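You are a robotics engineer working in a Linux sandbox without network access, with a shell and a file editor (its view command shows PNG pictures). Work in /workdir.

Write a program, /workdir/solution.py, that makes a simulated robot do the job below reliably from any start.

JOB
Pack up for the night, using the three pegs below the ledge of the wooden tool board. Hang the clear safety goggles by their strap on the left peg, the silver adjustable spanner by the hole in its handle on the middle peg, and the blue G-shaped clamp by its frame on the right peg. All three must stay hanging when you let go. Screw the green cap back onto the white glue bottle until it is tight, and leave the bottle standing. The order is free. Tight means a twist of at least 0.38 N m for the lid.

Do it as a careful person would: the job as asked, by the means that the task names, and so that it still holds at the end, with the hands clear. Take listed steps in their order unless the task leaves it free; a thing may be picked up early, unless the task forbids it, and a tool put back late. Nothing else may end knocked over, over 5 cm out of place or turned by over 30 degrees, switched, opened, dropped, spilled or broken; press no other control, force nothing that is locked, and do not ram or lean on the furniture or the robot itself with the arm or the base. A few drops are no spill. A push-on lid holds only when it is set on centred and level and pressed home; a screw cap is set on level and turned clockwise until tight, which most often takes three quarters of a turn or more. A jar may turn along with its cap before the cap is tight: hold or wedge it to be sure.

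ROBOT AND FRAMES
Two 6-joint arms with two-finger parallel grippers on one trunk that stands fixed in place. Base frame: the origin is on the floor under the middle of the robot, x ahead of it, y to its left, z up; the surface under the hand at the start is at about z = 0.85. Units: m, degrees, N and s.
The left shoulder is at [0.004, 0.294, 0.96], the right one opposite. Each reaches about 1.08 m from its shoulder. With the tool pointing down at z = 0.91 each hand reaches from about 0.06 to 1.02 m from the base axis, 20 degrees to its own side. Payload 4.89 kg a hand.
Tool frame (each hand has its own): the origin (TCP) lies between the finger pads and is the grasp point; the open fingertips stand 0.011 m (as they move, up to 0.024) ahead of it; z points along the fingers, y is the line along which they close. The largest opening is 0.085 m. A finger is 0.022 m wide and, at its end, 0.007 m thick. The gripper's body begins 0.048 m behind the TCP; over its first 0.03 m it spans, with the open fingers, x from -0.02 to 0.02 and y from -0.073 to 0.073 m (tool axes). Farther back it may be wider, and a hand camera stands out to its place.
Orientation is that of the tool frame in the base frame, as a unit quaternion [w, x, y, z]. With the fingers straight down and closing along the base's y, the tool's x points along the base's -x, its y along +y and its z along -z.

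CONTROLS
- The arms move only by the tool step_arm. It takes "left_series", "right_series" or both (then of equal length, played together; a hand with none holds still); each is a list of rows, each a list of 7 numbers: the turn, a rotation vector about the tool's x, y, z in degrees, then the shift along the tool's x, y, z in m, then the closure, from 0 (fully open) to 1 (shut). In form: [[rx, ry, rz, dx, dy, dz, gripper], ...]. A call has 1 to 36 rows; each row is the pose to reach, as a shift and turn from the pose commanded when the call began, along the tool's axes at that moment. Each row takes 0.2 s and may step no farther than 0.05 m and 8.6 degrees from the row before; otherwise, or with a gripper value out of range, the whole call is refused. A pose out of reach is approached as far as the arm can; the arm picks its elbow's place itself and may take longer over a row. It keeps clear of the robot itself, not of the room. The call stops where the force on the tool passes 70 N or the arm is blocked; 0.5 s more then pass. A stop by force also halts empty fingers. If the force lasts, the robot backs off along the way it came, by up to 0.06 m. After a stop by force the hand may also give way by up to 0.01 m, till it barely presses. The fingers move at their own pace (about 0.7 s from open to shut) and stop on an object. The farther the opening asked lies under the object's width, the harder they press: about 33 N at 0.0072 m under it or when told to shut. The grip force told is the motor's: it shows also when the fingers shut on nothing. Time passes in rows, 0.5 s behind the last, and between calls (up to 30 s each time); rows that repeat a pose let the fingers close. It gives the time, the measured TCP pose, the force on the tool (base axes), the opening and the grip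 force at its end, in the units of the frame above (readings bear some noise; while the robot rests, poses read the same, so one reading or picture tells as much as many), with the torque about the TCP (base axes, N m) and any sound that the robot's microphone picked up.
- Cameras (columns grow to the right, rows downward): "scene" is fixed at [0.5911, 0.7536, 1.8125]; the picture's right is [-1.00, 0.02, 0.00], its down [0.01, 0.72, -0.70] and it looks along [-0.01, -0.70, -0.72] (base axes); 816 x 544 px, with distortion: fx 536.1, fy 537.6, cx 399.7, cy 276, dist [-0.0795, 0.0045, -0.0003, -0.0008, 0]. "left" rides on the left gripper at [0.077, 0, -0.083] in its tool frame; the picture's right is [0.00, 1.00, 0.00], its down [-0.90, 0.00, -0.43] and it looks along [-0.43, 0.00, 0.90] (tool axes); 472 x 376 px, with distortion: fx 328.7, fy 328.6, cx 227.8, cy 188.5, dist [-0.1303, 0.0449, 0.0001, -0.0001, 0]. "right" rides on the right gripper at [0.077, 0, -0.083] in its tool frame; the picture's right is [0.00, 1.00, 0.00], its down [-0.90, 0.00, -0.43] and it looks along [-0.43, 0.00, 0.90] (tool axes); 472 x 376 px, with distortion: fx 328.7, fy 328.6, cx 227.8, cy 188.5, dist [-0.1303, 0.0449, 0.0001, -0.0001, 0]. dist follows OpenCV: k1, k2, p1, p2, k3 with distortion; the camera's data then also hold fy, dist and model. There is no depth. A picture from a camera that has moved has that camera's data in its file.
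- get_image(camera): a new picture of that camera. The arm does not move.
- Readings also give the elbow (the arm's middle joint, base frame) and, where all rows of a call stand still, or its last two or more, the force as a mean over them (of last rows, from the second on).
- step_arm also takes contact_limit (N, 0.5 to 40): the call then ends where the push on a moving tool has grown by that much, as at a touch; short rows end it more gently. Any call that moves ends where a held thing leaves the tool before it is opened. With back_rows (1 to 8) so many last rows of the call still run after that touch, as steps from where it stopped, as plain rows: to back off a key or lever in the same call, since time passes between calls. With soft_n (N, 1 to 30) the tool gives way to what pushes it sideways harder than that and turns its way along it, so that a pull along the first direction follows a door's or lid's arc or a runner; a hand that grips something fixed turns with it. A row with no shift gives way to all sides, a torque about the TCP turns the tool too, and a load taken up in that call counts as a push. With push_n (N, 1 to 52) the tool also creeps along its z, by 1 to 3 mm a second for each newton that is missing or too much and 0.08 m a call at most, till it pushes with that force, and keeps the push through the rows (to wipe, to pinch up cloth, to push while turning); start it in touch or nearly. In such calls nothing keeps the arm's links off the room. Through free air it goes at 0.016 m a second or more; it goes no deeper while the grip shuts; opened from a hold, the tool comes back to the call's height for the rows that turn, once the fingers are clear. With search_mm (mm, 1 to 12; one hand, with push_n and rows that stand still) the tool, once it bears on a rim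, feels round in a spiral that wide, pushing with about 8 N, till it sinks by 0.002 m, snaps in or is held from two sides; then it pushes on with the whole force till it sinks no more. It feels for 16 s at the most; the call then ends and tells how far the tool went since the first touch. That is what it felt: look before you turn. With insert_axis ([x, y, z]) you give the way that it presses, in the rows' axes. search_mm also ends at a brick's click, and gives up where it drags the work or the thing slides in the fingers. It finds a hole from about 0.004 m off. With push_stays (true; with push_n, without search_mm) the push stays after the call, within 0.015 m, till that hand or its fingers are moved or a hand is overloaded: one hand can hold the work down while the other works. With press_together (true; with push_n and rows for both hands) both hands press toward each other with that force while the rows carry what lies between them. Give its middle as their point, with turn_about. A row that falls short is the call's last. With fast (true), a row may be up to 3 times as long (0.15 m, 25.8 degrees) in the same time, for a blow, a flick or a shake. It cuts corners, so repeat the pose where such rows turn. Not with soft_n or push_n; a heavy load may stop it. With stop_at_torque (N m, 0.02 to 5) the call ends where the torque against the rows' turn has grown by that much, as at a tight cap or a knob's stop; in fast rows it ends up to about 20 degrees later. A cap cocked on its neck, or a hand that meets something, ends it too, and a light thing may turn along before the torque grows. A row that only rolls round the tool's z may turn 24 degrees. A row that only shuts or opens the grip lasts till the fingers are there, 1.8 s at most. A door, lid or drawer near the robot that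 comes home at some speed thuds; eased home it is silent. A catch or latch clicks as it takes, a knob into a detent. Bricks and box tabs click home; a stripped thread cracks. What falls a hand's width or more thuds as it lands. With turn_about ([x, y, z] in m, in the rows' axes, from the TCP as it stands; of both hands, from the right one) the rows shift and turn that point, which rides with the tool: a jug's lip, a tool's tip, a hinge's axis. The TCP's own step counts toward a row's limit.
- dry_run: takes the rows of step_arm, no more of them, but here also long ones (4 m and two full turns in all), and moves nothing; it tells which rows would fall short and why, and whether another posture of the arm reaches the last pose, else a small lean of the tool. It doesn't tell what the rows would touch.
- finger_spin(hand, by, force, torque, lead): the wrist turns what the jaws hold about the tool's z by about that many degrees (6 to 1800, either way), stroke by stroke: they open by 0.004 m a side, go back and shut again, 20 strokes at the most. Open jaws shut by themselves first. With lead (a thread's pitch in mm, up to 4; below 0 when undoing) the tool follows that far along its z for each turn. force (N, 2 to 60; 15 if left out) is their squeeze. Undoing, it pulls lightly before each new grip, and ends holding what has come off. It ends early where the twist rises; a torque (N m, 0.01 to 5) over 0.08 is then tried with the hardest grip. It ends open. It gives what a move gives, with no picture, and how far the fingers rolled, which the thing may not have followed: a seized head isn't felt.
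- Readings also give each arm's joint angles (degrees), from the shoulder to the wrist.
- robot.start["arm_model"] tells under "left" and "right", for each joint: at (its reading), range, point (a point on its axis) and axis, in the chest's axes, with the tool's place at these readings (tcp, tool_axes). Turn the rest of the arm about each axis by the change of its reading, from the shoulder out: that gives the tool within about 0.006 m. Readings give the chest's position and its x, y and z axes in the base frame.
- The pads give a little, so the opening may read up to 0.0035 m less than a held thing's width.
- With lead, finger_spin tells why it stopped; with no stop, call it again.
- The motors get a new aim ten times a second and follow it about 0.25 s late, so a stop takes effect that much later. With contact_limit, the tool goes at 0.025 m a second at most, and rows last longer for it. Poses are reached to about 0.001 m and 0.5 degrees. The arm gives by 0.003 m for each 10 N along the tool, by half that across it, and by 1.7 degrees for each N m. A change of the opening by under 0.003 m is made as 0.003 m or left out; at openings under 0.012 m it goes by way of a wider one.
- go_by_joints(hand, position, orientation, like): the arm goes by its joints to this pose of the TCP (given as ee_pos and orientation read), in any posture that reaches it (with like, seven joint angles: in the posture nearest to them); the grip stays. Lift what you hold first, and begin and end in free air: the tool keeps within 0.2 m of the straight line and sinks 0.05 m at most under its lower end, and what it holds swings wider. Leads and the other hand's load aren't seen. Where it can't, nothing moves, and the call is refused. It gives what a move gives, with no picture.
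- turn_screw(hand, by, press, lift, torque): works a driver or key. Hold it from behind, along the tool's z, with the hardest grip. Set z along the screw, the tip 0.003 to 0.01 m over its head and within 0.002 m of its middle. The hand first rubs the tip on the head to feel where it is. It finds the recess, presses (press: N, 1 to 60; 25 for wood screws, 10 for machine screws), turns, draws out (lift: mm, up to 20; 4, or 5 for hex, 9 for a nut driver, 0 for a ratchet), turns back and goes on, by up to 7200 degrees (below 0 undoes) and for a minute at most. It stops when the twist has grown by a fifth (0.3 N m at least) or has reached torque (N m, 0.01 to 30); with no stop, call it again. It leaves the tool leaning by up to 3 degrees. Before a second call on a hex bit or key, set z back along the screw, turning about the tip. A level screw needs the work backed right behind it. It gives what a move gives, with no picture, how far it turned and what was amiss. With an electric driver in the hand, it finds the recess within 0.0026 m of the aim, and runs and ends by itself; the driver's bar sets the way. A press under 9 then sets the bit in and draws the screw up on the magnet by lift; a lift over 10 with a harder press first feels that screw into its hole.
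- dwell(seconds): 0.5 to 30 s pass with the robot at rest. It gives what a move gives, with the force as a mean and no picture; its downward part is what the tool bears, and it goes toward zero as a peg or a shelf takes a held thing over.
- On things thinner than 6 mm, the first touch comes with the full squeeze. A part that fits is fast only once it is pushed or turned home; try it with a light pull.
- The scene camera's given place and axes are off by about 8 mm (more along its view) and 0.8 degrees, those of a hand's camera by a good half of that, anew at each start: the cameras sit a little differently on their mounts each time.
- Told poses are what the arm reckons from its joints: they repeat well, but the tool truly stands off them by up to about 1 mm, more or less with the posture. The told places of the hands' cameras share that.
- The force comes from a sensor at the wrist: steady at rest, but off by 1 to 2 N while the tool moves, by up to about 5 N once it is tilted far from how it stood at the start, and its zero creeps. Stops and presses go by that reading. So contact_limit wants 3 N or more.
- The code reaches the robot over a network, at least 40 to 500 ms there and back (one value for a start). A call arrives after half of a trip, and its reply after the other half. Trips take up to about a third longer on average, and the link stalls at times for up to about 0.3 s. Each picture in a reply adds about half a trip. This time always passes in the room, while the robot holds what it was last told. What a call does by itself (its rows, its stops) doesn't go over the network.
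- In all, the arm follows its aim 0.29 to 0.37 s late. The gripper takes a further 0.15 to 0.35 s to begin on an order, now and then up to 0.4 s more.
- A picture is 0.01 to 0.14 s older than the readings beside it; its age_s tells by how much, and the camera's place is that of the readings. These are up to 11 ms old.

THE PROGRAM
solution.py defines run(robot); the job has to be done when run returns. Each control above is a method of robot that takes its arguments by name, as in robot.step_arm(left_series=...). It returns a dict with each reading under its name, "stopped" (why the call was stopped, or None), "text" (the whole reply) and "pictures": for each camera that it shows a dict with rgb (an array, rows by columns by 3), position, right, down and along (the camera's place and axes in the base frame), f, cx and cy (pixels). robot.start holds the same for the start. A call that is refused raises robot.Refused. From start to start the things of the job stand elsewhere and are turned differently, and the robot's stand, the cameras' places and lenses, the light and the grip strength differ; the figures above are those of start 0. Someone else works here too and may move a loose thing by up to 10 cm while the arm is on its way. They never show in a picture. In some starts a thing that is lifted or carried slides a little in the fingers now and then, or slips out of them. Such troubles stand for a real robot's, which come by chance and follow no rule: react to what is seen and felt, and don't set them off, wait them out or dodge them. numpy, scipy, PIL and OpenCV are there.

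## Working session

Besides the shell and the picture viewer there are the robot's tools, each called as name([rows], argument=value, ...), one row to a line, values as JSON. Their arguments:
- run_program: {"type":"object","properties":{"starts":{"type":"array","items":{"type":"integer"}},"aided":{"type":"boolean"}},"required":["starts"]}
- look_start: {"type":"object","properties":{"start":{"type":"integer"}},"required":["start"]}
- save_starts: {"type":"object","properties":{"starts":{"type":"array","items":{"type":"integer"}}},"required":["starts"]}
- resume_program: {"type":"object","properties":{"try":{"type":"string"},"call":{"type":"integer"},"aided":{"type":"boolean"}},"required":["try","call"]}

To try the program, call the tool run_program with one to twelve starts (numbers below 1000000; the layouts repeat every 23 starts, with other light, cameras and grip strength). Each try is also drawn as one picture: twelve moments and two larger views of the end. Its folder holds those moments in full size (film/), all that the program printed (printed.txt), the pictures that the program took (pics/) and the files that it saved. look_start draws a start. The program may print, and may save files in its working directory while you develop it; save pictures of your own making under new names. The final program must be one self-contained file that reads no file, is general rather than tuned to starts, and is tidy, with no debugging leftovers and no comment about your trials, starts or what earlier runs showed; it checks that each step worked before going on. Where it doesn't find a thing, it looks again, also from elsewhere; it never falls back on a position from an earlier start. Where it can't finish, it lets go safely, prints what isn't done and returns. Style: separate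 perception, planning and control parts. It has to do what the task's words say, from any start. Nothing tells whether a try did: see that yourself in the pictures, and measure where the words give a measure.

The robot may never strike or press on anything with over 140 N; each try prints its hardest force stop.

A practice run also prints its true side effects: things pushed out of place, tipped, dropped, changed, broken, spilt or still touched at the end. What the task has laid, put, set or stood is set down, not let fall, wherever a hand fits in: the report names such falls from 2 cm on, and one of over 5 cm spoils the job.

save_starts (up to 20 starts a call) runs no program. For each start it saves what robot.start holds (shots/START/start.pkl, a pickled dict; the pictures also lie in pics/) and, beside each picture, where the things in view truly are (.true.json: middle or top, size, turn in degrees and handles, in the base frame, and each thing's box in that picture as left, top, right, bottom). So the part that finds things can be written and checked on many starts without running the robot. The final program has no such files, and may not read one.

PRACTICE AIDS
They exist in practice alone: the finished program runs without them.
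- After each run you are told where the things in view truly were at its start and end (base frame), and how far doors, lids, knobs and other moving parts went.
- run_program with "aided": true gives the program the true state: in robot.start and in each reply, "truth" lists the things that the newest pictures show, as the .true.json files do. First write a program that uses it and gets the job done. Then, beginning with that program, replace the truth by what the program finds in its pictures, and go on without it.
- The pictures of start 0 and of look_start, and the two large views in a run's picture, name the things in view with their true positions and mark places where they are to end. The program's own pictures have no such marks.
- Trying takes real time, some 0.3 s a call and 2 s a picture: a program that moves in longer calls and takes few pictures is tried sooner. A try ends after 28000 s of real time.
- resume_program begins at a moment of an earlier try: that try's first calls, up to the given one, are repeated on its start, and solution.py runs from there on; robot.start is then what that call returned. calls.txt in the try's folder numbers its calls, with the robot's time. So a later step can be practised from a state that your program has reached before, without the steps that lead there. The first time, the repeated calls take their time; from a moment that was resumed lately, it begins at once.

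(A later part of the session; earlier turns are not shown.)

run_program(starts=[102,106,110,112,113,117,118,119,120,122,128,130], aided=true)

```text
start 102: the program ran to its end; ended at 402 s after 201 calls; force stops 0; side effects: none; picture: runs/016_start102/film.png
truly, at the start (base frame, m): g clamp middle [0.32, -0.38, 0.863], turned 43.0 degrees; right peg top [0.96, -0.25, 1.229], turned -90.0 degrees; adjustable spanner middle [0.329, -0.042, 0.858], turned 89.0 degrees; middle peg top [0.96, 0.0, 1.229], turned -90.0 degrees; safety goggles middle [0.288, 0.277, 0.887], turned -63.0 degrees; left peg top [0.96, 0.25, 1.229], turned -90.0 degrees; glue bottle middle [0.43, -0.21, 0.934], turned -90.0 degrees; lid middle [0.28, -0.2, 0.858], turned -90.0 degrees
truly, at the end (base frame, m): g clamp middle [0.958, -0.256, 1.154], turned -103.0 degrees; right peg top [0.96, -0.25, 1.229], turned -90.0 degrees; adjustable spanner middle [0.948, 0.002, 1.132], turned 141.0 degrees; middle peg top [0.96, 0.0, 1.229], turned -90.0 degrees; safety goggles middle [0.942, 0.25, 1.152], turned -91.0 degrees; left peg top [0.96, 0.25, 1.229], turned -90.0 degrees; glue bottle middle [0.43, -0.209, 0.934], turned -90.0 degrees; lid middle [0.43, -0.209, 1.014], turned -30.0 degrees; left dowel middle [0.57, 0.45, 0.898], slid to 0.0 (shut 0.0, open 0.014); right dowel middle [0.57, 0.31, 0.898], slid to 0.0 (shut 0.0, open 0.014); dowelled rail middle [0.57, 0.38, 0.87], turned -90.0 degrees; oak rail middle [0.52, -0.45, 0.865], turned -97.0 degrees; glue brush middle [0.62, -0.43, 0.857], turned -90.0 degrees; glue pot middle [0.7, -0.39, 0.873], turned -90.0 degrees; walnut board middle [0.55, -0.19, 0.861], turned -82.0 degrees; wooden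 mallet middle [0.7, 0.36, 0.88], turned -87.0 degrees
truly, parts that move: right dowel slides from 0 (shut) to 14 (open) mm: 0 at the start, 0 to 0 on the way, 0 at the end; left dowel slides from 0 (shut) to 14 (open) mm: 0 at the start, 0 to 0 on the way, 0 at the end
Done.

start 106: the program ran to its end; ended at 509 s after 257 calls; force stops 0; side effects: none; picture: runs/016_start106/film.png
truly, at the start (base frame, m): g clamp middle [0.398, -0.405, 0.863], turned -20.0 degrees; right peg top [1.01, -0.2, 1.229], turned -90.0 degrees; adjustable spanner middle [0.43, -0.02, 0.858], turned -90.0 degrees; middle peg top [1.01, 0.05, 1.229], turned -90.0 degrees; safety goggles middle [0.349, 0.249, 0.887], turned 40.0 degrees; left peg top [1.01, 0.3, 1.229], turned -90.0 degrees; glue bottle middle [0.356, -0.033, 0.934], turned 3.0 degrees
truly, at the end (base frame, m): g clamp middle [1.006, -0.206, 1.154], turned -100.0 degrees; right peg top [1.01, -0.2, 1.229], turned -90.0 degrees; adjustable spanner middle [0.998, 0.052, 1.132], turned 135.0 degrees; middle peg top [1.01, 0.05, 1.229], turned -90.0 degrees; safety goggles middle [1.001, 0.299, 1.151], turned -94.0 degrees; left peg top [1.01, 0.3, 1.229], turned -90.0 degrees; glue bottle middle [0.337, -0.028, 0.934], turned 0.0 degrees; oak rail middle [0.57, -0.4, 0.865], turned -97.0 degrees; dowelled rail middle [0.62, 0.43, 0.87], turned -90.0 degrees; glue brush middle [0.67, -0.38, 0.857], turned -90.0 degrees; drill feed lever middle [0.724, 0.722, 1.376], turned to -0.0 degrees (shut 0.0, open 100.0); wood shaving middle [0.54, -0.6, 0.852], turned -128.0 degrees; drill guard middle [0.652, 0.802, 1.189], turned to 0.0 degrees (shut 0.0, open 100.0)
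truly, parts that move: right dowel slides from 0 (shut) to 14 (open) mm: 0 at the start, 0 to 0 on the way, 0 at the end; left dowel slides from 0 (shut) to 14 (open) mm: 0 at the start, 0 to 0 on the way, 0 at the end; drill feed lever turns from 0 (shut) to 100 (open) degrees: -0 at the start, -0 to -0 on the way, -0 at the end; drill guard turns from 0 (shut) to 100 (open) degrees: 0 at the start, 0 to 0 on the way, 0 at the end; middle bench drawer slides from 0 (shut) to 360 (open) mm: 0 at the start, 0 to 0 on the way, 0 at the end; drill chuck turns from 0 (shut) to 360 (open) degrees: 0 at the start, 0 to 0 on the way, 0 at the end; drill quill slides from 0 (shut) to 60 (open) mm: -0 at the start, -0 to -0 on the way, -0 at the end
Done.

start 110: the program ran to its end; ended at 531 s after 240 calls; force stops 0; side effects: none; picture: runs/016_start110/film.png
truly, at the start (base frame, m): g clamp middle [0.351, -0.459, 0.863], turned -48.0 degrees; adjustable spanner middle [0.408, -0.088, 0.858], turned 36.0 degrees; safety goggles middle [0.338, 0.156, 0.887], turned -174.0 degrees; glue bottle middle [0.428, -0.256, 0.934], turned -106.0 degrees; lid middle [0.33, -0.25, 0.858], turned -90.0 degrees
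truly, at the end (base frame, m): g clamp middle [1.008, -0.306, 1.154], turned -98.0 degrees; adjustable spanner middle [1.003, -0.049, 1.131], turned 151.0 degrees; safety goggles middle [1.002, 0.201, 1.152], turned -93.0 degrees; left peg top [1.01, 0.2, 1.229], turned -90.0 degrees; glue bottle middle [0.45, -0.257, 0.934], turned -105.0 degrees; lid middle [0.45, -0.257, 1.014], turned -120.0 degrees; drill guard middle [0.652, 0.702, 1.189], turned to 0.0 degrees (shut 0.0, open 100.0); drill feed lever middle [0.724, 0.622, 1.376], turned to -0.0 degrees (shut 0.0, open 100.0); drill quill middle [0.7, 0.7, 1.284], slid to -0.0 (shut 0.0, open 0.06); drill chuck middle [0.7, 0.7, 1.192], turned to 0.0 degrees (shut 0.0, open 360.0); right dowel middle [0.62, 0.26, 0.898], slid to 0.0 (shut 0.0, open 0.014); oak rail middle [0.57, -0.5, 0.865], turned -97.0 degrees; dowelled rail middle [0.62, 0.33, 0.87], turned -90.0 degrees; walnut offcut middle [0.38, 0.52, 0.862], turned -90.0 degrees; walnut block middle [0.48, 0.58, 0.867], turned -96.0 degrees; walnut board middle [0.6, -0.24, 0.861], turned -82.0 degrees
truly, parts that move: right dowel slides from 0 (shut) to 14 (open) mm: 0 at the start, 0 to 0 on the way, 0 at the end; left dowel slides from 0 (shut) to 14 (open) mm: 0 at the start, 0 to 0 on the way, 0 at the end; drill feed lever turns from 0 (shut) to 100 (open) degrees: -0 at the start, -0 to -0 on the way, -0 at the end; drill guard turns from 0 (shut) to 100 (open) degrees: 0 at the start, 0 to 0 on the way, 0 at the end; drill chuck turns from 0 (shut) to 360 (open) degrees: 0 at the start, 0 to 0 on the way, 0 at the end; drill quill slides from 0 (shut) to 60 (open) mm: -0 at the start, -0 to -0 on the way, -0 at the end; middle bench drawer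 slides from 0 (shut) to 360 (open) mm: 0 at the start, 0 to 0 on the way, 0 at the end
Done.

start 112: the program ran to its end; ended at 409 s after 220 calls; force stops 0; side effects: none; picture: runs/016_start112/film.png
truly, at the start (base frame, m): g clamp middle [0.388, -0.282, 0.863], turned -163.0 degrees; right peg top [1.06, -0.2, 1.229], turned -90.0 degrees; adjustable spanner middle [0.453, 0.034, 0.858], turned 1.0 degrees; middle peg top [1.06, 0.05, 1.229], turned -90.0 degrees; safety goggles middle [0.417, 0.253, 0.887], turned 87.0 degrees; left peg top [1.06, 0.3, 1.229], turned -90.0 degrees; glue bottle middle [0.497, -0.099, 0.934], turned 40.0 degrees; lid middle [0.38, -0.15, 0.858], turned -90.0 degrees
truly, at the end (base frame, m): g clamp middle [1.058, -0.205, 1.154], turned -99.0 degrees; right peg top [1.06, -0.2, 1.229], turned -90.0 degrees; adjustable spanner middle [1.051, 0.05, 1.131], turned -156.0 degrees; middle peg top [1.06, 0.05, 1.229], turned -90.0 degrees; safety goggles middle [1.052, 0.299, 1.151], turned -99.0 degrees; left peg top [1.06, 0.3, 1.229], turned -90.0 degrees; glue bottle middle [0.497, -0.1, 0.934], turned 40.0 degrees; lid middle [0.497, -0.1, 1.014], turned -134.0 degrees; right dowel middle [0.67, 0.36, 0.898], slid to 0.0 (shut 0.0, open 0.014); oak rail middle [0.62, -0.4, 0.865], turned -97.0 degrees; left dowel middle [0.67, 0.5, 0.898], slid to 0.0 (shut 0.0, open 0.014); dowelled rail middle [0.67, 0.43, 0.87], turned -90.0 degrees; glue brush middle [0.72, -0.38, 0.857], turned -90.0 degrees; wood shaving middle [0.59, -0.6, 0.852], turned -128.0 degrees
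truly, parts that move: right dowel slides from 0 (shut) to 14 (open) mm: 0 at the start, 0 to 0 on the way, 0 at the end; left dowel slides from 0 (shut) to 14 (open) mm: 0 at the start, 0 to 0 on the way, 0 at the end; middle bench drawer slides from 0 (shut) to 360 (open) mm: 0 at the start, 0 to 0 on the way, 0 at the end; drill feed lever turns from 0 (shut) to 100 (open) degrees: -0 at the start, -0 to -0 on the way, -0 at the end
Done.

start 113: the program ran to its end; ended at 482 s after 220 calls; force stops 0; side effects: none; picture: runs/016_start113/film.png
truly, at the start (base frame, m): g clamp middle [0.337, -0.354, 0.863], turned 155.0 degrees; right peg top [1.01, -0.25, 1.229], turned -90.0 degrees; adjustable spanner middle [0.447, -0.008, 0.858], turned -66.0 degrees; middle peg top [1.01, 0.0, 1.229], turned -90.0 degrees; safety goggles middle [0.411, 0.253, 0.887], turned -14.0 degrees; left peg top [1.01, 0.25, 1.229], turned -90.0 degrees; glue bottle middle [0.396, -0.192, 0.934], turned -179.0 degrees; lid middle [0.33, -0.2, 0.858], turned -90.0 degrees
truly, at the end (base frame, m): g clamp middle [1.005, -0.256, 1.154], turned -98.0 degrees; right peg top [1.01, -0.25, 1.229], turned -90.0 degrees; adjustable spanner middle [0.999, 0.002, 1.132], turned 126.0 degrees; middle peg top [1.01, 0.0, 1.229], turned -90.0 degrees; safety goggles middle [1.004, 0.248, 1.15], turned -88.0 degrees; left peg top [1.01, 0.25, 1.229], turned -90.0 degrees; glue bottle middle [0.447, -0.194, 0.934], turned 176.0 degrees; lid middle [0.447, -0.194, 1.014], turned -119.0 degrees; drill stop button middle [0.635, 0.734, 1.325], slid to -0.0 (shut 0.0, open 0.004); oak rail middle [0.57, -0.45, 0.865], turned -97.0 degrees; drill feed lever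 middle [0.724, 0.672, 1.376], turned to -0.0 degrees (shut 0.0, open 100.0); dowelled rail middle [0.62, 0.38, 0.87], turned -90.0 degrees; drill guard middle [0.652, 0.752, 1.189], turned to 0.0 degrees (shut 0.0, open 100.0); drill quill middle [0.7, 0.75, 1.284], slid to -0.0 (shut 0.0, open 0.06); drill chuck middle [0.7, 0.75, 1.192], turned to 0.0 degrees (shut 0.0, open 360.0); glue brush middle [0.67, -0.43, 0.857], turned -90.0 degrees
truly, parts that move: right dowel slides from 0 (shut) to 14 (open) mm: 0 at the start, 0 to 0 on the way, 0 at the end; left dowel slides from 0 (shut) to 14 (open) mm: 0 at the start, 0 to 0 on the way, 0 at the end; drill stop button slides from 0 (shut) to 4 (open) mm: -0 at the start, -0 to -0 on the way, -0 at the end; drill feed lever turns from 0 (shut) to 100 (open) degrees: -0 at the start, -0 to -0 on the way, -0 at the end; drill guard turns from 0 (shut) to 100 (open) degrees: 0 at the start, 0 to 0 on the way, 0 at the end; drill chuck turns from 0 (shut) to 360 (open) degrees: 0 at the start, 0 to 0 on the way, 0 at the end; drill quill slides from 0 (shut) to 60 (open) mm: -0 at the start, -0 to -0 on the way, -0 at the end; middle bench drawer slides from 0 (shut) to 360 (open) mm: 0 at the start, 0 to 0 on the way, 0 at the end
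Done.

start 117: the program ran to its end; ended at 427 s after 230 calls; force stops 0; side effects: none; picture: runs/016_start117/film.png
truly, at the start (base frame, m): g clamp middle [0.383, -0.392, 0.863], turned 100.0 degrees; right peg top [1.01, -0.25, 1.229], turned -90.0 degrees; adjustable spanner middle [0.454, -0.076, 0.858], turned 83.0 degrees; middle peg top [1.01, 0.0, 1.229], turned -90.0 degrees; safety goggles middle [0.371, 0.279, 0.887], turned 102.0 degrees; left peg top [1.01, 0.25, 1.229], turned -90.0 degrees; glue bottle middle [0.342, -0.097, 0.934], turned 62.0 degrees
truly, at the end (base frame, m): g clamp middle [1.007, -0.256, 1.154], turned -99.0 degrees; right peg top [1.01, -0.25, 1.229], turned -90.0 degrees; adjustable spanner middle [1.002, 0.002, 1.131], turned 124.0 degrees; middle peg top [1.01, 0.0, 1.229], turned -90.0 degrees; safety goggles middle [1.0, 0.25, 1.151], turned -103.0 degrees; left peg top [1.01, 0.25, 1.229], turned -90.0 degrees; glue bottle middle [0.32, -0.09, 0.934], turned 60.0 degrees; left dowel middle [0.62, 0.45, 0.898], slid to 0.0 (shut 0.0, open 0.014); right dowel middle [0.62, 0.31, 0.898], slid to 0.0 (shut 0.0, open 0.014); drill stop button middle [0.635, 0.734, 1.325], slid to -0.0 (shut 0.0, open 0.004); oak rail middle [0.57, -0.45, 0.865], turned -97.0 degrees; drill feed lever middle [0.724, 0.672, 1.376], turned to -0.0 degrees (shut 0.0, open 100.0); dowelled rail middle [0.62, 0.38, 0.87], turned -90.0 degrees; drill guard middle [0.652, 0.752, 1.189], turned to 0.0 degrees (shut 0.0, open 100.0); drill start button middle [0.635, 0.766, 1.325], slid to -0.0 (shut 0.0, open 0.004); drill quill middle [0.7, 0.75, 1.284], slid to -0.0 (shut 0.0, open 0.06)
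truly, parts that move: right dowel slides from 0 (shut) to 14 (open) mm: 0 at the start, 0 to 0 on the way, 0 at the end; left dowel slides from 0 (shut) to 14 (open) mm: 0 at the start, 0 to 0 on the way, 0 at the end; drill stop button slides from 0 (shut) to 4 (open) mm: -0 at the start, -0 to -0 on the way, -0 at the end; drill feed lever turns from 0 (shut) to 100 (open) degrees: -0 at the start, -0 to -0 on the way, -0 at the end; drill guard turns from 0 (shut) to 100 (open) degrees: 0 at the start, 0 to 0 on the way, 0 at the end; drill start button slides from 0 (shut) to 4 (open) mm: -0 at the start, -0 to -0 on the way, -0 at the end; drill quill slides from 0 (shut) to 60 (open) mm: -0 at the start, -0 to -0 on the way, -0 at the end; left bench drawer slides from 0 (shut) to 360 (open) mm: 0 at the start, 0 to 0 on the way, 0 at the end
Done.

start 118: the program ran to its end; ended at 579 s after 249 calls; force stops 0; side effects: none; picture: runs/016_start118/film.png
truly, at the start (base frame, m): g clamp middle [0.385, -0.311, 0.863], turned 135.0 degrees; right peg top [1.06, -0.2, 1.229], turned -90.0 degrees; adjustable spanner middle [0.436, 0.027, 0.858], turned -3.0 degrees; middle peg top [1.06, 0.05, 1.229], turned -90.0 degrees; safety goggles middle [0.392, 0.319, 0.887], turned 81.0 degrees; left peg top [1.06, 0.3, 1.229], turned -90.0 degrees; glue bottle middle [0.416, -0.063, 0.934], turned 151.0 degrees; lid middle [0.38, -0.15, 0.858], turned -90.0 degrees
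truly, at the end (base frame, m): g clamp middle [1.058, -0.206, 1.154], turned -96.0 degrees; right peg top [1.06, -0.2, 1.229], turned -90.0 degrees; adjustable spanner middle [1.051, 0.052, 1.132], turned 129.0 degrees; middle peg top [1.06, 0.05, 1.229], turned -90.0 degrees; safety goggles middle [1.052, 0.301, 1.151], turned -102.0 degrees; left peg top [1.06, 0.3, 1.229], turned -90.0 degrees; glue bottle middle [0.497, -0.109, 0.934], turned 146.0 degrees; lid middle [0.497, -0.109, 1.014], turned -121.0 degrees; oak rail middle [0.62, -0.4, 0.865], turned -97.0 degrees; dowelled rail middle [0.67, 0.43, 0.87], turned -90.0 degrees; wood shaving middle [0.59, -0.6, 0.852], turned -128.0 degrees; glue brush middle [0.72, -0.38, 0.857], turned -90.0 degrees
truly, parts that move: right dowel slides from 0 (shut) to 14 (open) mm: 0 at the start, 0 to 0 on the way, 0 at the end; left bench drawer slides from 0 (shut) to 360 (open) mm: 0 at the start, 0 to 0 on the way, 0 at the end; middle bench drawer slides from 0 (shut) to 360 (open) mm: 0 at the start, 0 to 0 on the way, 0 at the end; drill feed lever turns from 0 (shut) to 100 (open) degrees: -0 at the start, -0 to -0 on the way, -0 at the end; drill guard turns from 0 (shut) to 100 (open) degrees: 0 at the start, 0 to 0 on the way, 0 at the end; drill chuck turns from 0 (shut) to 360 (open) degrees: 0 at the start, 0 to 0 on the way, 0 at the end; right bench drawer slides from 0 (shut) to 360 (open) mm: 0 at the start, 0 to 0 on the way, 0 at the end
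Done.

start 119: the program ran to its end; ended at 438 s after 232 calls; force stops 0; side effects: none; picture: runs/016_start119/film.png
truly, at the start (base frame, m): g clamp middle [0.388, -0.41, 0.863], turned 119.0 degrees; right peg top [1.01, -0.25, 1.229], turned -90.0 degrees; adjustable spanner middle [0.431, -0.034, 0.858], turned -80.0 degrees; middle peg top [1.01, 0.0, 1.229], turned -90.0 degrees; safety goggles middle [0.357, 0.239, 0.887], turned -100.0 degrees; left peg top [1.01, 0.25, 1.229], turned -90.0 degrees; glue bottle middle [0.339, -0.055, 0.934], turned -93.0 degrees
truly, at the end (base frame, m): g clamp middle [1.008, -0.256, 1.154], turned -94.0 degrees; right peg top [1.01, -0.25, 1.229], turned -90.0 degrees; adjustable spanner middle [1.0, 0.0, 1.132], turned -155.0 degrees; middle peg top [1.01, 0.0, 1.229], turned -90.0 degrees; safety goggles middle [1.001, 0.249, 1.151], turned -103.0 degrees; left peg top [1.01, 0.25, 1.229], turned -90.0 degrees; glue bottle middle [0.309, -0.057, 0.934], turned -93.0 degrees; oak rail middle [0.57, -0.45, 0.865], turned -97.0 degrees; drill feed lever middle [0.724, 0.672, 1.376], turned to -0.0 degrees (shut 0.0, open 100.0); dowelled rail middle [0.62, 0.38, 0.87], turned -90.0 degrees; drill guard middle [0.652, 0.752, 1.189], turned to 0.0 degrees (shut 0.0, open 100.0); drill quill middle [0.7, 0.75, 1.284], slid to -0.0 (shut 0.0, open 0.06); glue brush middle [0.67, -0.43, 0.857], turned -90.0 degrees; walnut offcut middle [0.38, 0.57, 0.862], turned -90.0 degrees; ash offcut middle [0.315, 0.54, 0.862], turned -60.0 degrees; walnut block middle [0.48, 0.63, 0.867], turned -96.0 degrees
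truly, parts that move: right dowel slides from 0 (shut) to 14 (open) mm: 0 at the start, 0 to 0 on the way, 0 at the end; left dowel slides from 0 (shut) to 14 (open) mm: 0 at the start, 0 to 0 on the way, 0 at the end; drill feed lever turns from 0 (shut) to 100 (open) degrees: -0 at the start, -0 to -0 on the way, -0 at the end; drill guard turns from 0 (shut) to 100 (open) degrees: 0 at the start, 0 to 0 on the way, 0 at the end; drill chuck turns from 0 (shut) to 360 (open) degrees: 0 at the start, 0 to 0 on the way, 0 at the end; drill quill slides from 0 (shut) to 60 (open) mm: -0 at the start, -0 to -0 on the way, -0 at the end; left bench drawer slides from 0 (shut) to 360 (open) mm: 0 at the start, 0 to 0 on the way, 0 at the end; middle bench drawer slides from 0 (shut) to 360 (open) mm: 0 at the start, 0 to 0 on the way, 0 at the end
Done.

start 120: the program ran to its end; ended at 445 s after 218 calls; force stops 0; side effects: none; picture: runs/016_start120/film.png
truly, at the start (base frame, m): g clamp middle [0.39, -0.39, 0.863], turned 123.0 degrees; right peg top [1.01, -0.25, 1.229], turned -90.0 degrees; adjustable spanner middle [0.43, -0.07, 0.858], turned -90.0 degrees; middle peg top [1.01, 0.0, 1.229], turned -90.0 degrees; safety goggles middle [0.344, 0.163, 0.887], turned 83.0 degrees; left peg top [1.01, 0.25, 1.229], turned -90.0 degrees; glue bottle middle [0.48, -0.21, 0.934], turned -90.0 degrees; lid middle [0.33, -0.2, 0.858], turned -90.0 degrees
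truly, at the end (base frame, m): g clamp middle [1.007, -0.257, 1.154], turned -97.0 degrees; right peg top [1.01, -0.25, 1.229], turned -90.0 degrees; adjustable spanner middle [0.999, 0.0, 1.132], turned -150.0 degrees; middle peg top [1.01, 0.0, 1.229], turned -90.0 degrees; safety goggles middle [1.004, 0.25, 1.15], turned -94.0 degrees; left peg top [1.01, 0.25, 1.229], turned -90.0 degrees; glue bottle middle [0.48, -0.21, 0.934], turned -90.0 degrees; lid middle [0.48, -0.21, 1.014], turned -28.0 degrees; oak rail middle [0.57, -0.45, 0.865], turned -97.0 degrees; drill feed lever middle [0.724, 0.672, 1.376], turned to -0.0 degrees (shut 0.0, open 100.0); dowelled rail middle [0.62, 0.38, 0.87], turned -90.0 degrees; drill guard middle [0.652, 0.752, 1.189], turned to 0.0 degrees (shut 0.0, open 100.0); drill quill middle [0.7, 0.75, 1.284], slid to -0.0 (shut 0.0, open 0.06); drill chuck middle [0.7, 0.75, 1.192], turned to 0.0 degrees (shut 0.0, open 360.0); glue brush middle [0.67, -0.43, 0.857], turned -90.0 degrees; ash offcut middle [0.315, 0.54, 0.862], turned -60.0 degrees
truly, parts that move: right dowel slides from 0 (shut) to 14 (open) mm: 0 at the start, 0 to 0 on the way, 0 at the end; left dowel slides from 0 (shut) to 14 (open) mm: 0 at the start, 0 to 0 on the way, 0 at the end; drill feed lever turns from 0 (shut) to 100 (open) degrees: -0 at the start, -0 to -0 on the way, -0 at the end; drill guard turns from 0 (shut) to 100 (open) degrees: 0 at the start, 0 to 0 on the way, 0 at the end; drill chuck turns from 0 (shut) to 360 (open) degrees: 0 at the start, 0 to 0 on the way, 0 at the end; drill quill slides from 0 (shut) to 60 (open) mm: -0 at the start, -0 to -0 on the way, -0 at the end; middle bench drawer slides from 0 (shut) to 360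 (open) mm: 0 at the start, 0 to 0 on the way, 0 at the end
Done.

start 122: the program ran to its end; ended at 430 s after 233 calls; force stops 0; side effects: none; picture: runs/016_start122/film.png
truly, at the start (base frame, m): g clamp middle [0.316, -0.347, 0.863], turned 122.0 degrees; right peg top [0.96, -0.25, 1.229], turned -90.0 degrees; adjustable spanner middle [0.341, -0.01, 0.858], turned 34.0 degrees; middle peg top [0.96, 0.0, 1.229], turned -90.0 degrees; safety goggles middle [0.291, 0.269, 0.887], turned 165.0 degrees; left peg top [0.96, 0.25, 1.229], turned -90.0 degrees; glue bottle middle [0.376, -0.17, 0.934], turned -52.0 degrees; lid middle [0.28, -0.2, 0.858], turned -90.0 degrees
truly, at the end (base frame, m): g clamp middle [0.957, -0.256, 1.154], turned -99.0 degrees; right peg top [0.96, -0.25, 1.229], turned -90.0 degrees; adjustable spanner middle [0.949, 0.0, 1.132], turned -151.0 degrees; middle peg top [0.96, 0.0, 1.229], turned -90.0 degrees; safety goggles middle [0.951, 0.251, 1.151], turned -104.0 degrees; left peg top [0.96, 0.25, 1.229], turned -90.0 degrees; glue bottle middle [0.396, -0.17, 0.934], turned -53.0 degrees; left dowel middle [0.57, 0.45, 0.898], slid to 0.0 (shut 0.0, open 0.014); right dowel middle [0.57, 0.31, 0.898], slid to 0.0 (shut 0.0, open 0.014); drill feed lever middle [0.674, 0.672, 1.376], turned to -0.0 degrees (shut 0.0, open 100.0); dowelled rail middle [0.57, 0.38, 0.87], turned -90.0 degrees; oak rail middle [0.52, -0.45, 0.865], turned -97.0 degrees; glue brush middle [0.62, -0.43, 0.857], turned -90.0 degrees; glue pot middle [0.7, -0.39, 0.873], turned -90.0 degrees; walnut board middle [0.55, -0.19, 0.861], turned -82.0 degrees; wooden mallet middle [0.7, 0.36, 0.88], turned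 -87.0 degrees
truly, parts that move: right dowel slides from 0 (shut) to 14 (open) mm: 0 at the start, 0 to 0 on the way, 0 at the end; left dowel slides from 0 (shut) to 14 (open) mm: 0 at the start, 0 to 0 on the way, 0 at the end; drill feed lever turns from 0 (shut) to 100 (open) degrees: -0 at the start, -0 to -0 on the way, -0 at the end
Done.

start 128: the program ran to its end; ended at 418 s after 217 calls; force stops 0; side effects: none; picture: runs/016_start128/film.png
truly, at the start (base frame, m): g clamp middle [0.421, -0.412, 0.863], turned 122.0 degrees; right peg top [1.01, -0.3, 1.229], turned -90.0 degrees; adjustable spanner middle [0.447, -0.078, 0.858], turned -90.0 degrees; middle peg top [1.01, -0.05, 1.229], turned -90.0 degrees; safety goggles middle [0.4, 0.249, 0.887], turned -20.0 degrees; left peg top [1.01, 0.2, 1.229], turned -90.0 degrees; glue bottle middle [0.337, -0.08, 0.934], turned 56.0 degrees; lid middle [0.33, -0.25, 0.858], turned -90.0 degrees
truly, at the end (base frame, m): g clamp middle [1.006, -0.306, 1.154], turned -98.0 degrees; right peg top [1.01, -0.3, 1.229], turned -90.0 degrees; adjustable spanner middle [1.0, -0.048, 1.132], turned 128.0 degrees; middle peg top [1.01, -0.05, 1.229], turned -90.0 degrees; safety goggles middle [1.002, 0.2, 1.151], turned -96.0 degrees; left peg top [1.01, 0.2, 1.229], turned -90.0 degrees; glue bottle middle [0.338, -0.082, 0.934], turned 56.0 degrees; drill guard middle [0.652, 0.702, 1.189], turned to 0.0 degrees (shut 0.0, open 100.0); drill feed lever middle [0.724, 0.622, 1.376], turned to -0.0 degrees (shut 0.0, open 100.0); drill quill middle [0.7, 0.7, 1.284], slid to -0.0 (shut 0.0, open 0.06); drill chuck middle [0.7, 0.7, 1.192], turned to 0.0 degrees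 (shut 0.0, open 360.0); oak rail middle [0.57, -0.5, 0.865], turned -97.0 degrees; dowelled rail middle [0.62, 0.33, 0.87], turned -90.0 degrees; lid middle [0.338, -0.082, 1.014], turned 11.0 degrees; walnut board middle [0.6, -0.24, 0.861], turned -82.0 degrees; glue brush middle [0.67, -0.48, 0.857], turned -90.0 degrees
truly, parts that move: right dowel slides from 0 (shut) to 14 (open) mm: 0 at the start, 0 to 0 on the way, 0 at the end; left dowel slides from 0 (shut) to 14 (open) mm: 0 at the start, 0 to 0 on the way, 0 at the end; drill guard turns from 0 (shut) to 100 (open) degrees: 0 at the start, 0 to 0 on the way, 0 at the end; drill feed lever turns from 0 (shut) to 100 (open) degrees: -0 at the start, -0 to -0 on the way, -0 at the end; drill chuck turns from 0 (shut) to 360 (open) degrees: 0 at the start, 0 to 0 on the way, 0 at the end; drill quill slides from 0 (shut) to 60 (open) mm: -0 at the start, -0 to -0 on the way, -0 at the end; middle bench drawer slides from 0 (shut) to 360 (open) mm: 0 at the start, 0 to 0 on the way, 0 at the end
Done.

start 130: the program ran to its end; ended at 953 s after 550 calls; force stops 0; side effects: none; picture: runs/016_start130/film.png
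truly, at the start (base frame, m): g clamp middle [0.356, -0.391, 0.863], turned 106.0 degrees; right peg top [0.96, -0.25, 1.229], turned -90.0 degrees; adjustable spanner middle [0.348, -0.026, 0.858], turned 43.0 degrees; middle peg top [0.96, 0.0, 1.229], turned -90.0 degrees; safety goggles middle [0.324, 0.248, 0.887], turned -70.0 degrees; left peg top [0.96, 0.25, 1.229], turned -90.0 degrees; glue bottle middle [0.43, -0.21, 0.934], turned -90.0 degrees; lid middle [0.28, -0.2, 0.858], turned -90.0 degrees
truly, at the end (base frame, m): g clamp middle [0.357, -0.391, 0.863], turned 106.0 degrees; right peg top [0.96, -0.25, 1.229], turned -90.0 degrees; adjustable spanner middle [0.348, -0.026, 0.858], turned 43.0 degrees; middle peg top [0.96, 0.0, 1.229], turned -90.0 degrees; safety goggles middle [0.324, 0.248, 0.887], turned -70.0 degrees; left peg top [0.96, 0.25, 1.229], turned -90.0 degrees; glue bottle middle [0.43, -0.21, 0.934], turned -90.0 degrees; left dowel middle [0.57, 0.45, 0.898], slid to 0.0 (shut 0.0, open 0.014); drill feed lever middle [0.674, 0.672, 1.376], turned to -0.0 degrees (shut 0.0, open 100.0); right dowel middle [0.57, 0.31, 0.898], slid to 0.0 (shut 0.0, open 0.014); oak rail middle [0.52, -0.45, 0.865], turned -97.0 degrees; dowelled rail middle [0.57, 0.38, 0.87], turned -90.0 degrees; drill guard middle [0.602, 0.752, 1.189], turned to 0.0 degrees (shut 0.0, open 100.0); drill quill middle [0.65, 0.75, 1.284], slid to -0.0 (shut 0.0, open 0.06); drill chuck middle [0.65, 0.75, 1.192], turned to 0.0 degrees (shut 0.0, open 360.0); glue brush middle [0.62, -0.43, 0.857], turned -90.0 degrees
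truly, parts that move: right dowel slides from 0 (shut) to 14 (open) mm: 0 at the start, 0 to 0 on the way, 0 at the end; left dowel slides from 0 (shut) to 14 (open) mm: 0 at the start, 0 to 0 on the way, 0 at the end; drill feed lever turns from 0 (shut) to 100 (open) degrees: -0 at the start, -0 to -0 on the way, -0 at the end; drill guard turns from 0 (shut) to 100 (open) degrees: 0 at the start, 0 to 0 on the way, 0 at the end; drill chuck turns from 0 (shut) to 360 (open) degrees: 0 at the start, 0 to 0 on the way, 0 at the end; drill quill slides from 0 (shut) to 60 (open) mm: -0 at the start, -0 to -0 on the way, -0 at the end; middle bench drawer slides from 0 (shut) to 360 (open) mm: 0 at the start, 0 to 0 on the way, 0 at the end
c70 t138 v30 SETBACK the fingers did not come down on the bench round the goggles
c83 t164 v33 SETBACK the fingers did not come down on the bench round the goggles
c96 t190 v36 SETBACK the fingers did not come down on the bench round the goggles
c109 t215 v39 SETBACK the fingers did not come down on the bench round the goggles
c122 t241 v42 SETBACK the fingers did not come down on the bench round the goggles
c135 t267 v45 SETBACK the fingers did not come down on the bench round the goggles
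c173 t328 v61 SETBACK the spanner is nowhere to be seen
c211 t395 v77 SETBACK the spanner is nowhere to be seen
c249 t463 v93 SETBACK the spanner is nowhere to be seen
c287 t532 v109 SETBACK the spanner is nowhere to be seen
c325 t598 v125 SETBACK the spanner is nowhere to be seen
c363 t666 v141 SETBACK the spanner is nowhere to be seen
c376 t694 v145 SETBACK the fingers did not come down on the bench round the clamp
c388 t712 v148 SETBACK the fingers did not come down on the bench round the clamp
c402 t732 v152 SETBACK the fingers did not come down on the bench round the clamp
c416 t751 v156 SETBACK the fingers did not come down on the bench round the clamp
c430 t772 v160 SETBACK the fingers did not come down on the bench round the clamp
c444 t792 v164 SETBACK the fingers did not come down on the bench round the clamp
c476 t838 v176 SETBACK the fingers did not come down on the bench round the cap
c490 t860 v180 SETBACK the fingers did not come down on the bench round the cap
c504 t881 v184 SETBACK the fingers did not come down on the bench round the cap
c518 t902 v188 SETBACK the fingers did not come down on the bench round the cap
c532 t924 v192 SETBACK the fingers did not come down on the bench round the cap
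c546 t945 v196 SETBACK the fingers did not come down on the bench round the cap
Not done: hanging the goggles: the fingers did not come down on the bench round the goggles; hanging the spanner: the spanner is nowhere to be seen; hanging the clamp: the fingers did not come down on the bench round the clamp; closing the bottle: the fingers did not come down on the bench round the cap
```

```bash
cd /workdir; python dev/summ.py 016
```

```text
start102 go4.4 [v22 inh go 1.00 4,-2,4 r-3,-0] low(-2,1,-34) H1.00/-21 | sp21.6 [v30 inh sp 1.00 3,-1,0 r-4,0] went30 low(-2,-0,-26) H0.87/-36 | cl21.6 low(-2,1,-38) H0.97/-39 | ca29.6 bo58.4 seat-10 turn253 tw3:0.57
start106 go4.3 [v22 inh go 1.00 3,-1,2 r-3,-0] low(0,-0,-34) H1.00/-30 | bo59.2 aside31 [v33 still sp 0.18] sp21.6 went31 low(-3,-1,-30) H0.91/-40 | cl21.6 low(-0,-1,-37) H0.96/-35 | bo59.6 aside20 ca29.5 bo59.6 seat-9 turn252 tw3:0.57
start110 go5.3 [v22 inh go 1.00 -2,-2,4 r-2,0] low(-1,0,-34) H1.00/-34 | [v29 still sp 0.12] sp21.3 went-3 went30 low(-0,1,-29) H0.86/-38 | cl21.5 low(-2,0,-38) H0.96/-36 | bo59.2 aside20 ca28.8 bo59.2 seat-10 turn252 tw3:0.57
start112 go4.8 [v27 inh go 1.00 2,-2,4 r-4,0] low(0,0,-33) H1.00/-38 | sp21.2 went-4 went30 low(-2,1,-29) H0.86/-37 | cl21.6 low(-2,0,-38) H0.97/-38 | ca29.6 bo59.5 seat-10 turn252 tw3:0.55
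start113 go5.3 [v22 inh go 1.00 -2,-2,4 r-2,0] low(-0,1,-34) H0.98/-33 | sp21.6 went30 low(-1,1,-30) H0.91/-38 | cl21.6 low(-2,-0,-38) H0.97/-38 | bo58.8 aside45 ca29.2 bo58.8 seat-9 turn252 tw6:0.58
start117 go5.1 [v22 inh go 0.95 1,-1,4 r-3,0] low(2,0,-33) H1.00/-42 | bo58.7 aside20 sp21.7 went-5 went30 low(-1,2,-32) H0.88/-47 | cl21.7 low(-1,-0,-38) H0.97/-36 | ca29.6 bo59.7 seat-10 turn252 tw3:0.54
start118 go5.3 [v22 inh go 0.95 -2,-2,5 r-3,0] low(0,0,-34) H1.00/-42 | bo58.5 aside46 sp21.3 [v34 inh sp 1.00 3,-0,0 r-6,0] went-2 went30 low(-1,-0,-29) H0.84/-34 | cl21.7 low(-0,-1,-38) H0.97/-38 | bo58.9 aside70 ca29.3 bo58.1 seat-10 turn252 tw3:0.55
start119 [v20 still go 0.66] go5.2 [v27 inh go 1.00 1,-2,4 r-3,0] low(-0,-1,-34) H1.00/-41 | bo58.1 aside30 sp21.5 went30 low(0,0,-32) H0.86/-41 | cl21.5 low(-2,-0,-37) H0.97/-35 | ca29.2 bo59.6 seat-4 srch(-0,0,-14) turn252 tw4:0.62
start120 go4.3 [v22 inh go 1.00 1,-2,4 r-5,0] low(-1,1,-33) H1.00/-37 | [v29 still sp 0.10] sp21.5 [v36 inh sp 1.00 1,-0,0 r-4,-0] went31 low(-3,-1,-28) H0.82/-31 | cl21.5 low(-3,-0,-38) H0.99/-39 | ca29.6 bo58.5 seat-10 turn253 tw3:0.55
start122 go5.3 [v22 inh go 1.00 -1,-2,4 r-3,0] low(2,0,-34) H1.00/-40 | sp21.2 went30 low(-0,-0,-29) H0.93/-38 | [v38 still cl 0.00] cl22.5 low(-1,-1,-38) H0.96/-37 | bo59.6 aside20 ca29.6 bo59.6 seat-9 turn252 tw3:0.56
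start128 go4.8 [v27 inh go 1.00 3,-1,4 r-4,-0] low(-0,0,-33) H1.00/-31 | sp21.3 went30 low(-1,0,-30) H0.91/-40 | cl21.6 low(-2,-0,-37) H0.96/-36 | ca29.2 bo59.2 seat-10 turn253 tw3:0.54
start130 <<c70 v30 the fingers did not come down on the bench round t>> <<c83 v33 the fingers did not come down on the bench round t>> <<c96 v36 the fingers did not come down on the bench round t>> <<c109 v39 the fingers did not come down on the bench round t>> <<c122 v42 the fingers did not come down on the bench round t>> <<c135 v45 the fingers did not come down on the bench round t>> <<c173 v61 the spanner is nowhere to be seen>> <<c211 v77 the spanner is nowhere to be seen>> <<c249 v93 the spanner is nowhere to be seen>> <<c287 v109 the spanner is nowhere to be seen>> <<c325 v125 the spanner is nowhere to be seen>> <<c363 v141 the spanner is nowhere to be seen>> <<c376 v145 the fingers did not come down on the bench round t>> [v148 still cl 0.66] <<c388 v148 the fingers did not come down on the bench round t>> <<c402 v152 the fingers did not come down on the bench round t>> [v153 still bo 0.64] <<c416 v156 the fingers did not come down on the bench round t>> [v157 still bo 0.64] <<c430 v160 the fingers did not come down on the bench round t>> [v161 still bo 0.67] [v164 still cl 0.62] <<c444 v164 the fingers did not come down on the bench round t>> [v173 still bo 0.69] <<c476 v176 the fingers did not come down on the bench round t>> [v177 still bo 0.61] <<c490 v180 the fingers did not come down on the bench round t>> [v181 still bo 0.64] <<c504 v184 the fingers did not come down on the bench round t>> [v185 still bo 0.69] <<c518 v188 the fingers did not come down on the bench round t>> [v189 still bo 0.58] <<c532 v192 the fingers did not come down on the bench round t>> <<c546 v196 the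 fingers did not come down on the bench round t>> turn0 tw0:0.00
```

```bash
cd /workdir && ls && ls runs | tail -15 && grep -E "mount|pegs|found|touch|setback|height" runs/016_start130/log.txt | head -60
```

```text
__pycache__
dev
pics
runs
shots
solution.py
src
start0
v
015_start7
015_start8
015_start9
016_start102
016_start106
016_start110
016_start112
016_start113
016_start117
016_start118
016_start119
016_start120
016_start122
016_start128
016_start130
c21 t35 v9 mount left [ 0.0087 -0.0048  0.0024] 0.8492
c41 t69 v18 mount right [-0.0006  0.0028 -0.0048] 0.8719
c41 t69 v18 pegs [([0.9207, 0.2496, 1.2281]), ([0.9203, 0.    , 1.2281]), ([ 0.92  , -0.2492,  1.2282])]
c41 t69 v18 found bottle 0.7080 False @[ 0.4308 -0.2105  0.8605] 0.0
c41 t69 v18 found cap 0.9866 False @[ 0.2838 -0.2051  0.8605] 0.0
c41 t69 v18 found goggles 1.0961 False @[0.3932 0.2681 0.8705] 16.2
c41 t69 v18 found spanner 0.8692 False @[ 0.2806 -0.0909  0.8655] -136.0
c41 t69 v18 found clamp 1.1479 False @[ 0.3302 -0.3252  0.8705] 104.5
c58 t115 v26 found bottle 0.8682 False @[ 0.4243 -0.2066  0.8605] 0.0
c70 t138 v30 touch goggles False [ 0.      0.0002 -0.0065]
c83 t164 v33 touch goggles False [-0.0007 -0.0002 -0.0062]
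c96 t190 v36 touch goggles False [-0.0002  0.0001 -0.0056]
c109 t215 v39 touch goggles False [-0.0006 -0.0004 -0.0053]
c122 t241 v42 touch goggles False [ 0.     -0.0002 -0.0059]
c135 t267 v45 touch goggles False [-0.001  -0.0002 -0.0066]
c155 t296 v53 found spanner 0.6794 False @[ 0.2904 -0.2985  0.8655] 105.4
c173 t328 v61 found spanner 0.7878 True @[ 0.6152 -0.2935  0.8655] 92.5
c193 t364 v69 found spanner 0.8963 False @[ 0.2758 -0.0871  0.8655] -137.8
c211 t395 v77 found spanner 0.7969 True @[ 0.7929 -0.2172  0.8655] 92.8
c231 t431 v85 found spanner 0.8798 False @[ 0.2757 -0.0874  0.8655] -137.8
c249 t463 v93 found spanner 0.7758 True @[ 0.6149 -0.2922  0.8655] 92.6
c269 t500 v101 found spanner 0.9032 False @[ 0.2758 -0.0869  0.8655] -137.8
c287 t532 v109 found spanner 0.7943 True @[ 0.793  -0.2171  0.8655] 92.7
c307 t567 v117 found spanner 0.9191 False @[ 0.276  -0.087   0.8655] -137.8
c325 t598 v125 found spanner 0.7663 True @[ 0.6146 -0.2901  0.8655] 92.7
c345 t634 v133 found spanner 0.9184 False @[ 0.2759 -0.0871  0.8655] -137.7
c363 t666 v141 found spanner 0.7915 True @[ 0.7927 -0.2194  0.8655] 93.0
c376 t694 v145 touch clamp False [-0.0002  0.     -0.006 ]
c388 t712 v148 touch clamp False [ 0.0005  0.     -0.0057]
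c402 t732 v152 touch clamp False [-0.     -0.0003 -0.0057]
c416 t751 v156 touch clamp False [-0.0001  0.0004 -0.0063]
c430 t772 v160 touch clamp False [-0.0001 -0.     -0.0056]
c444 t792 v164 touch clamp False [ 0.0003 -0.0004 -0.0063]
c465 t821 v172 found cap 1.2093 False @[ 0.276  -0.1973  0.8605] 0.0
c476 t838 v176 touch cap False [-0.0001  0.     -0.0067]
c490 t860 v180 touch cap False [ 0.0001  0.0007 -0.0058]
c504 t881 v184 touch cap False [-0.0004 -0.0006 -0.0056]
c518 t902 v188 touch cap False [ 0.0007  0.0003 -0.0058]
c532 t924 v192 touch cap False [ 0.0003 -0.     -0.006 ]
c546 t945 v196 touch cap False [ 0.0003 -0.     -0.0057]
```

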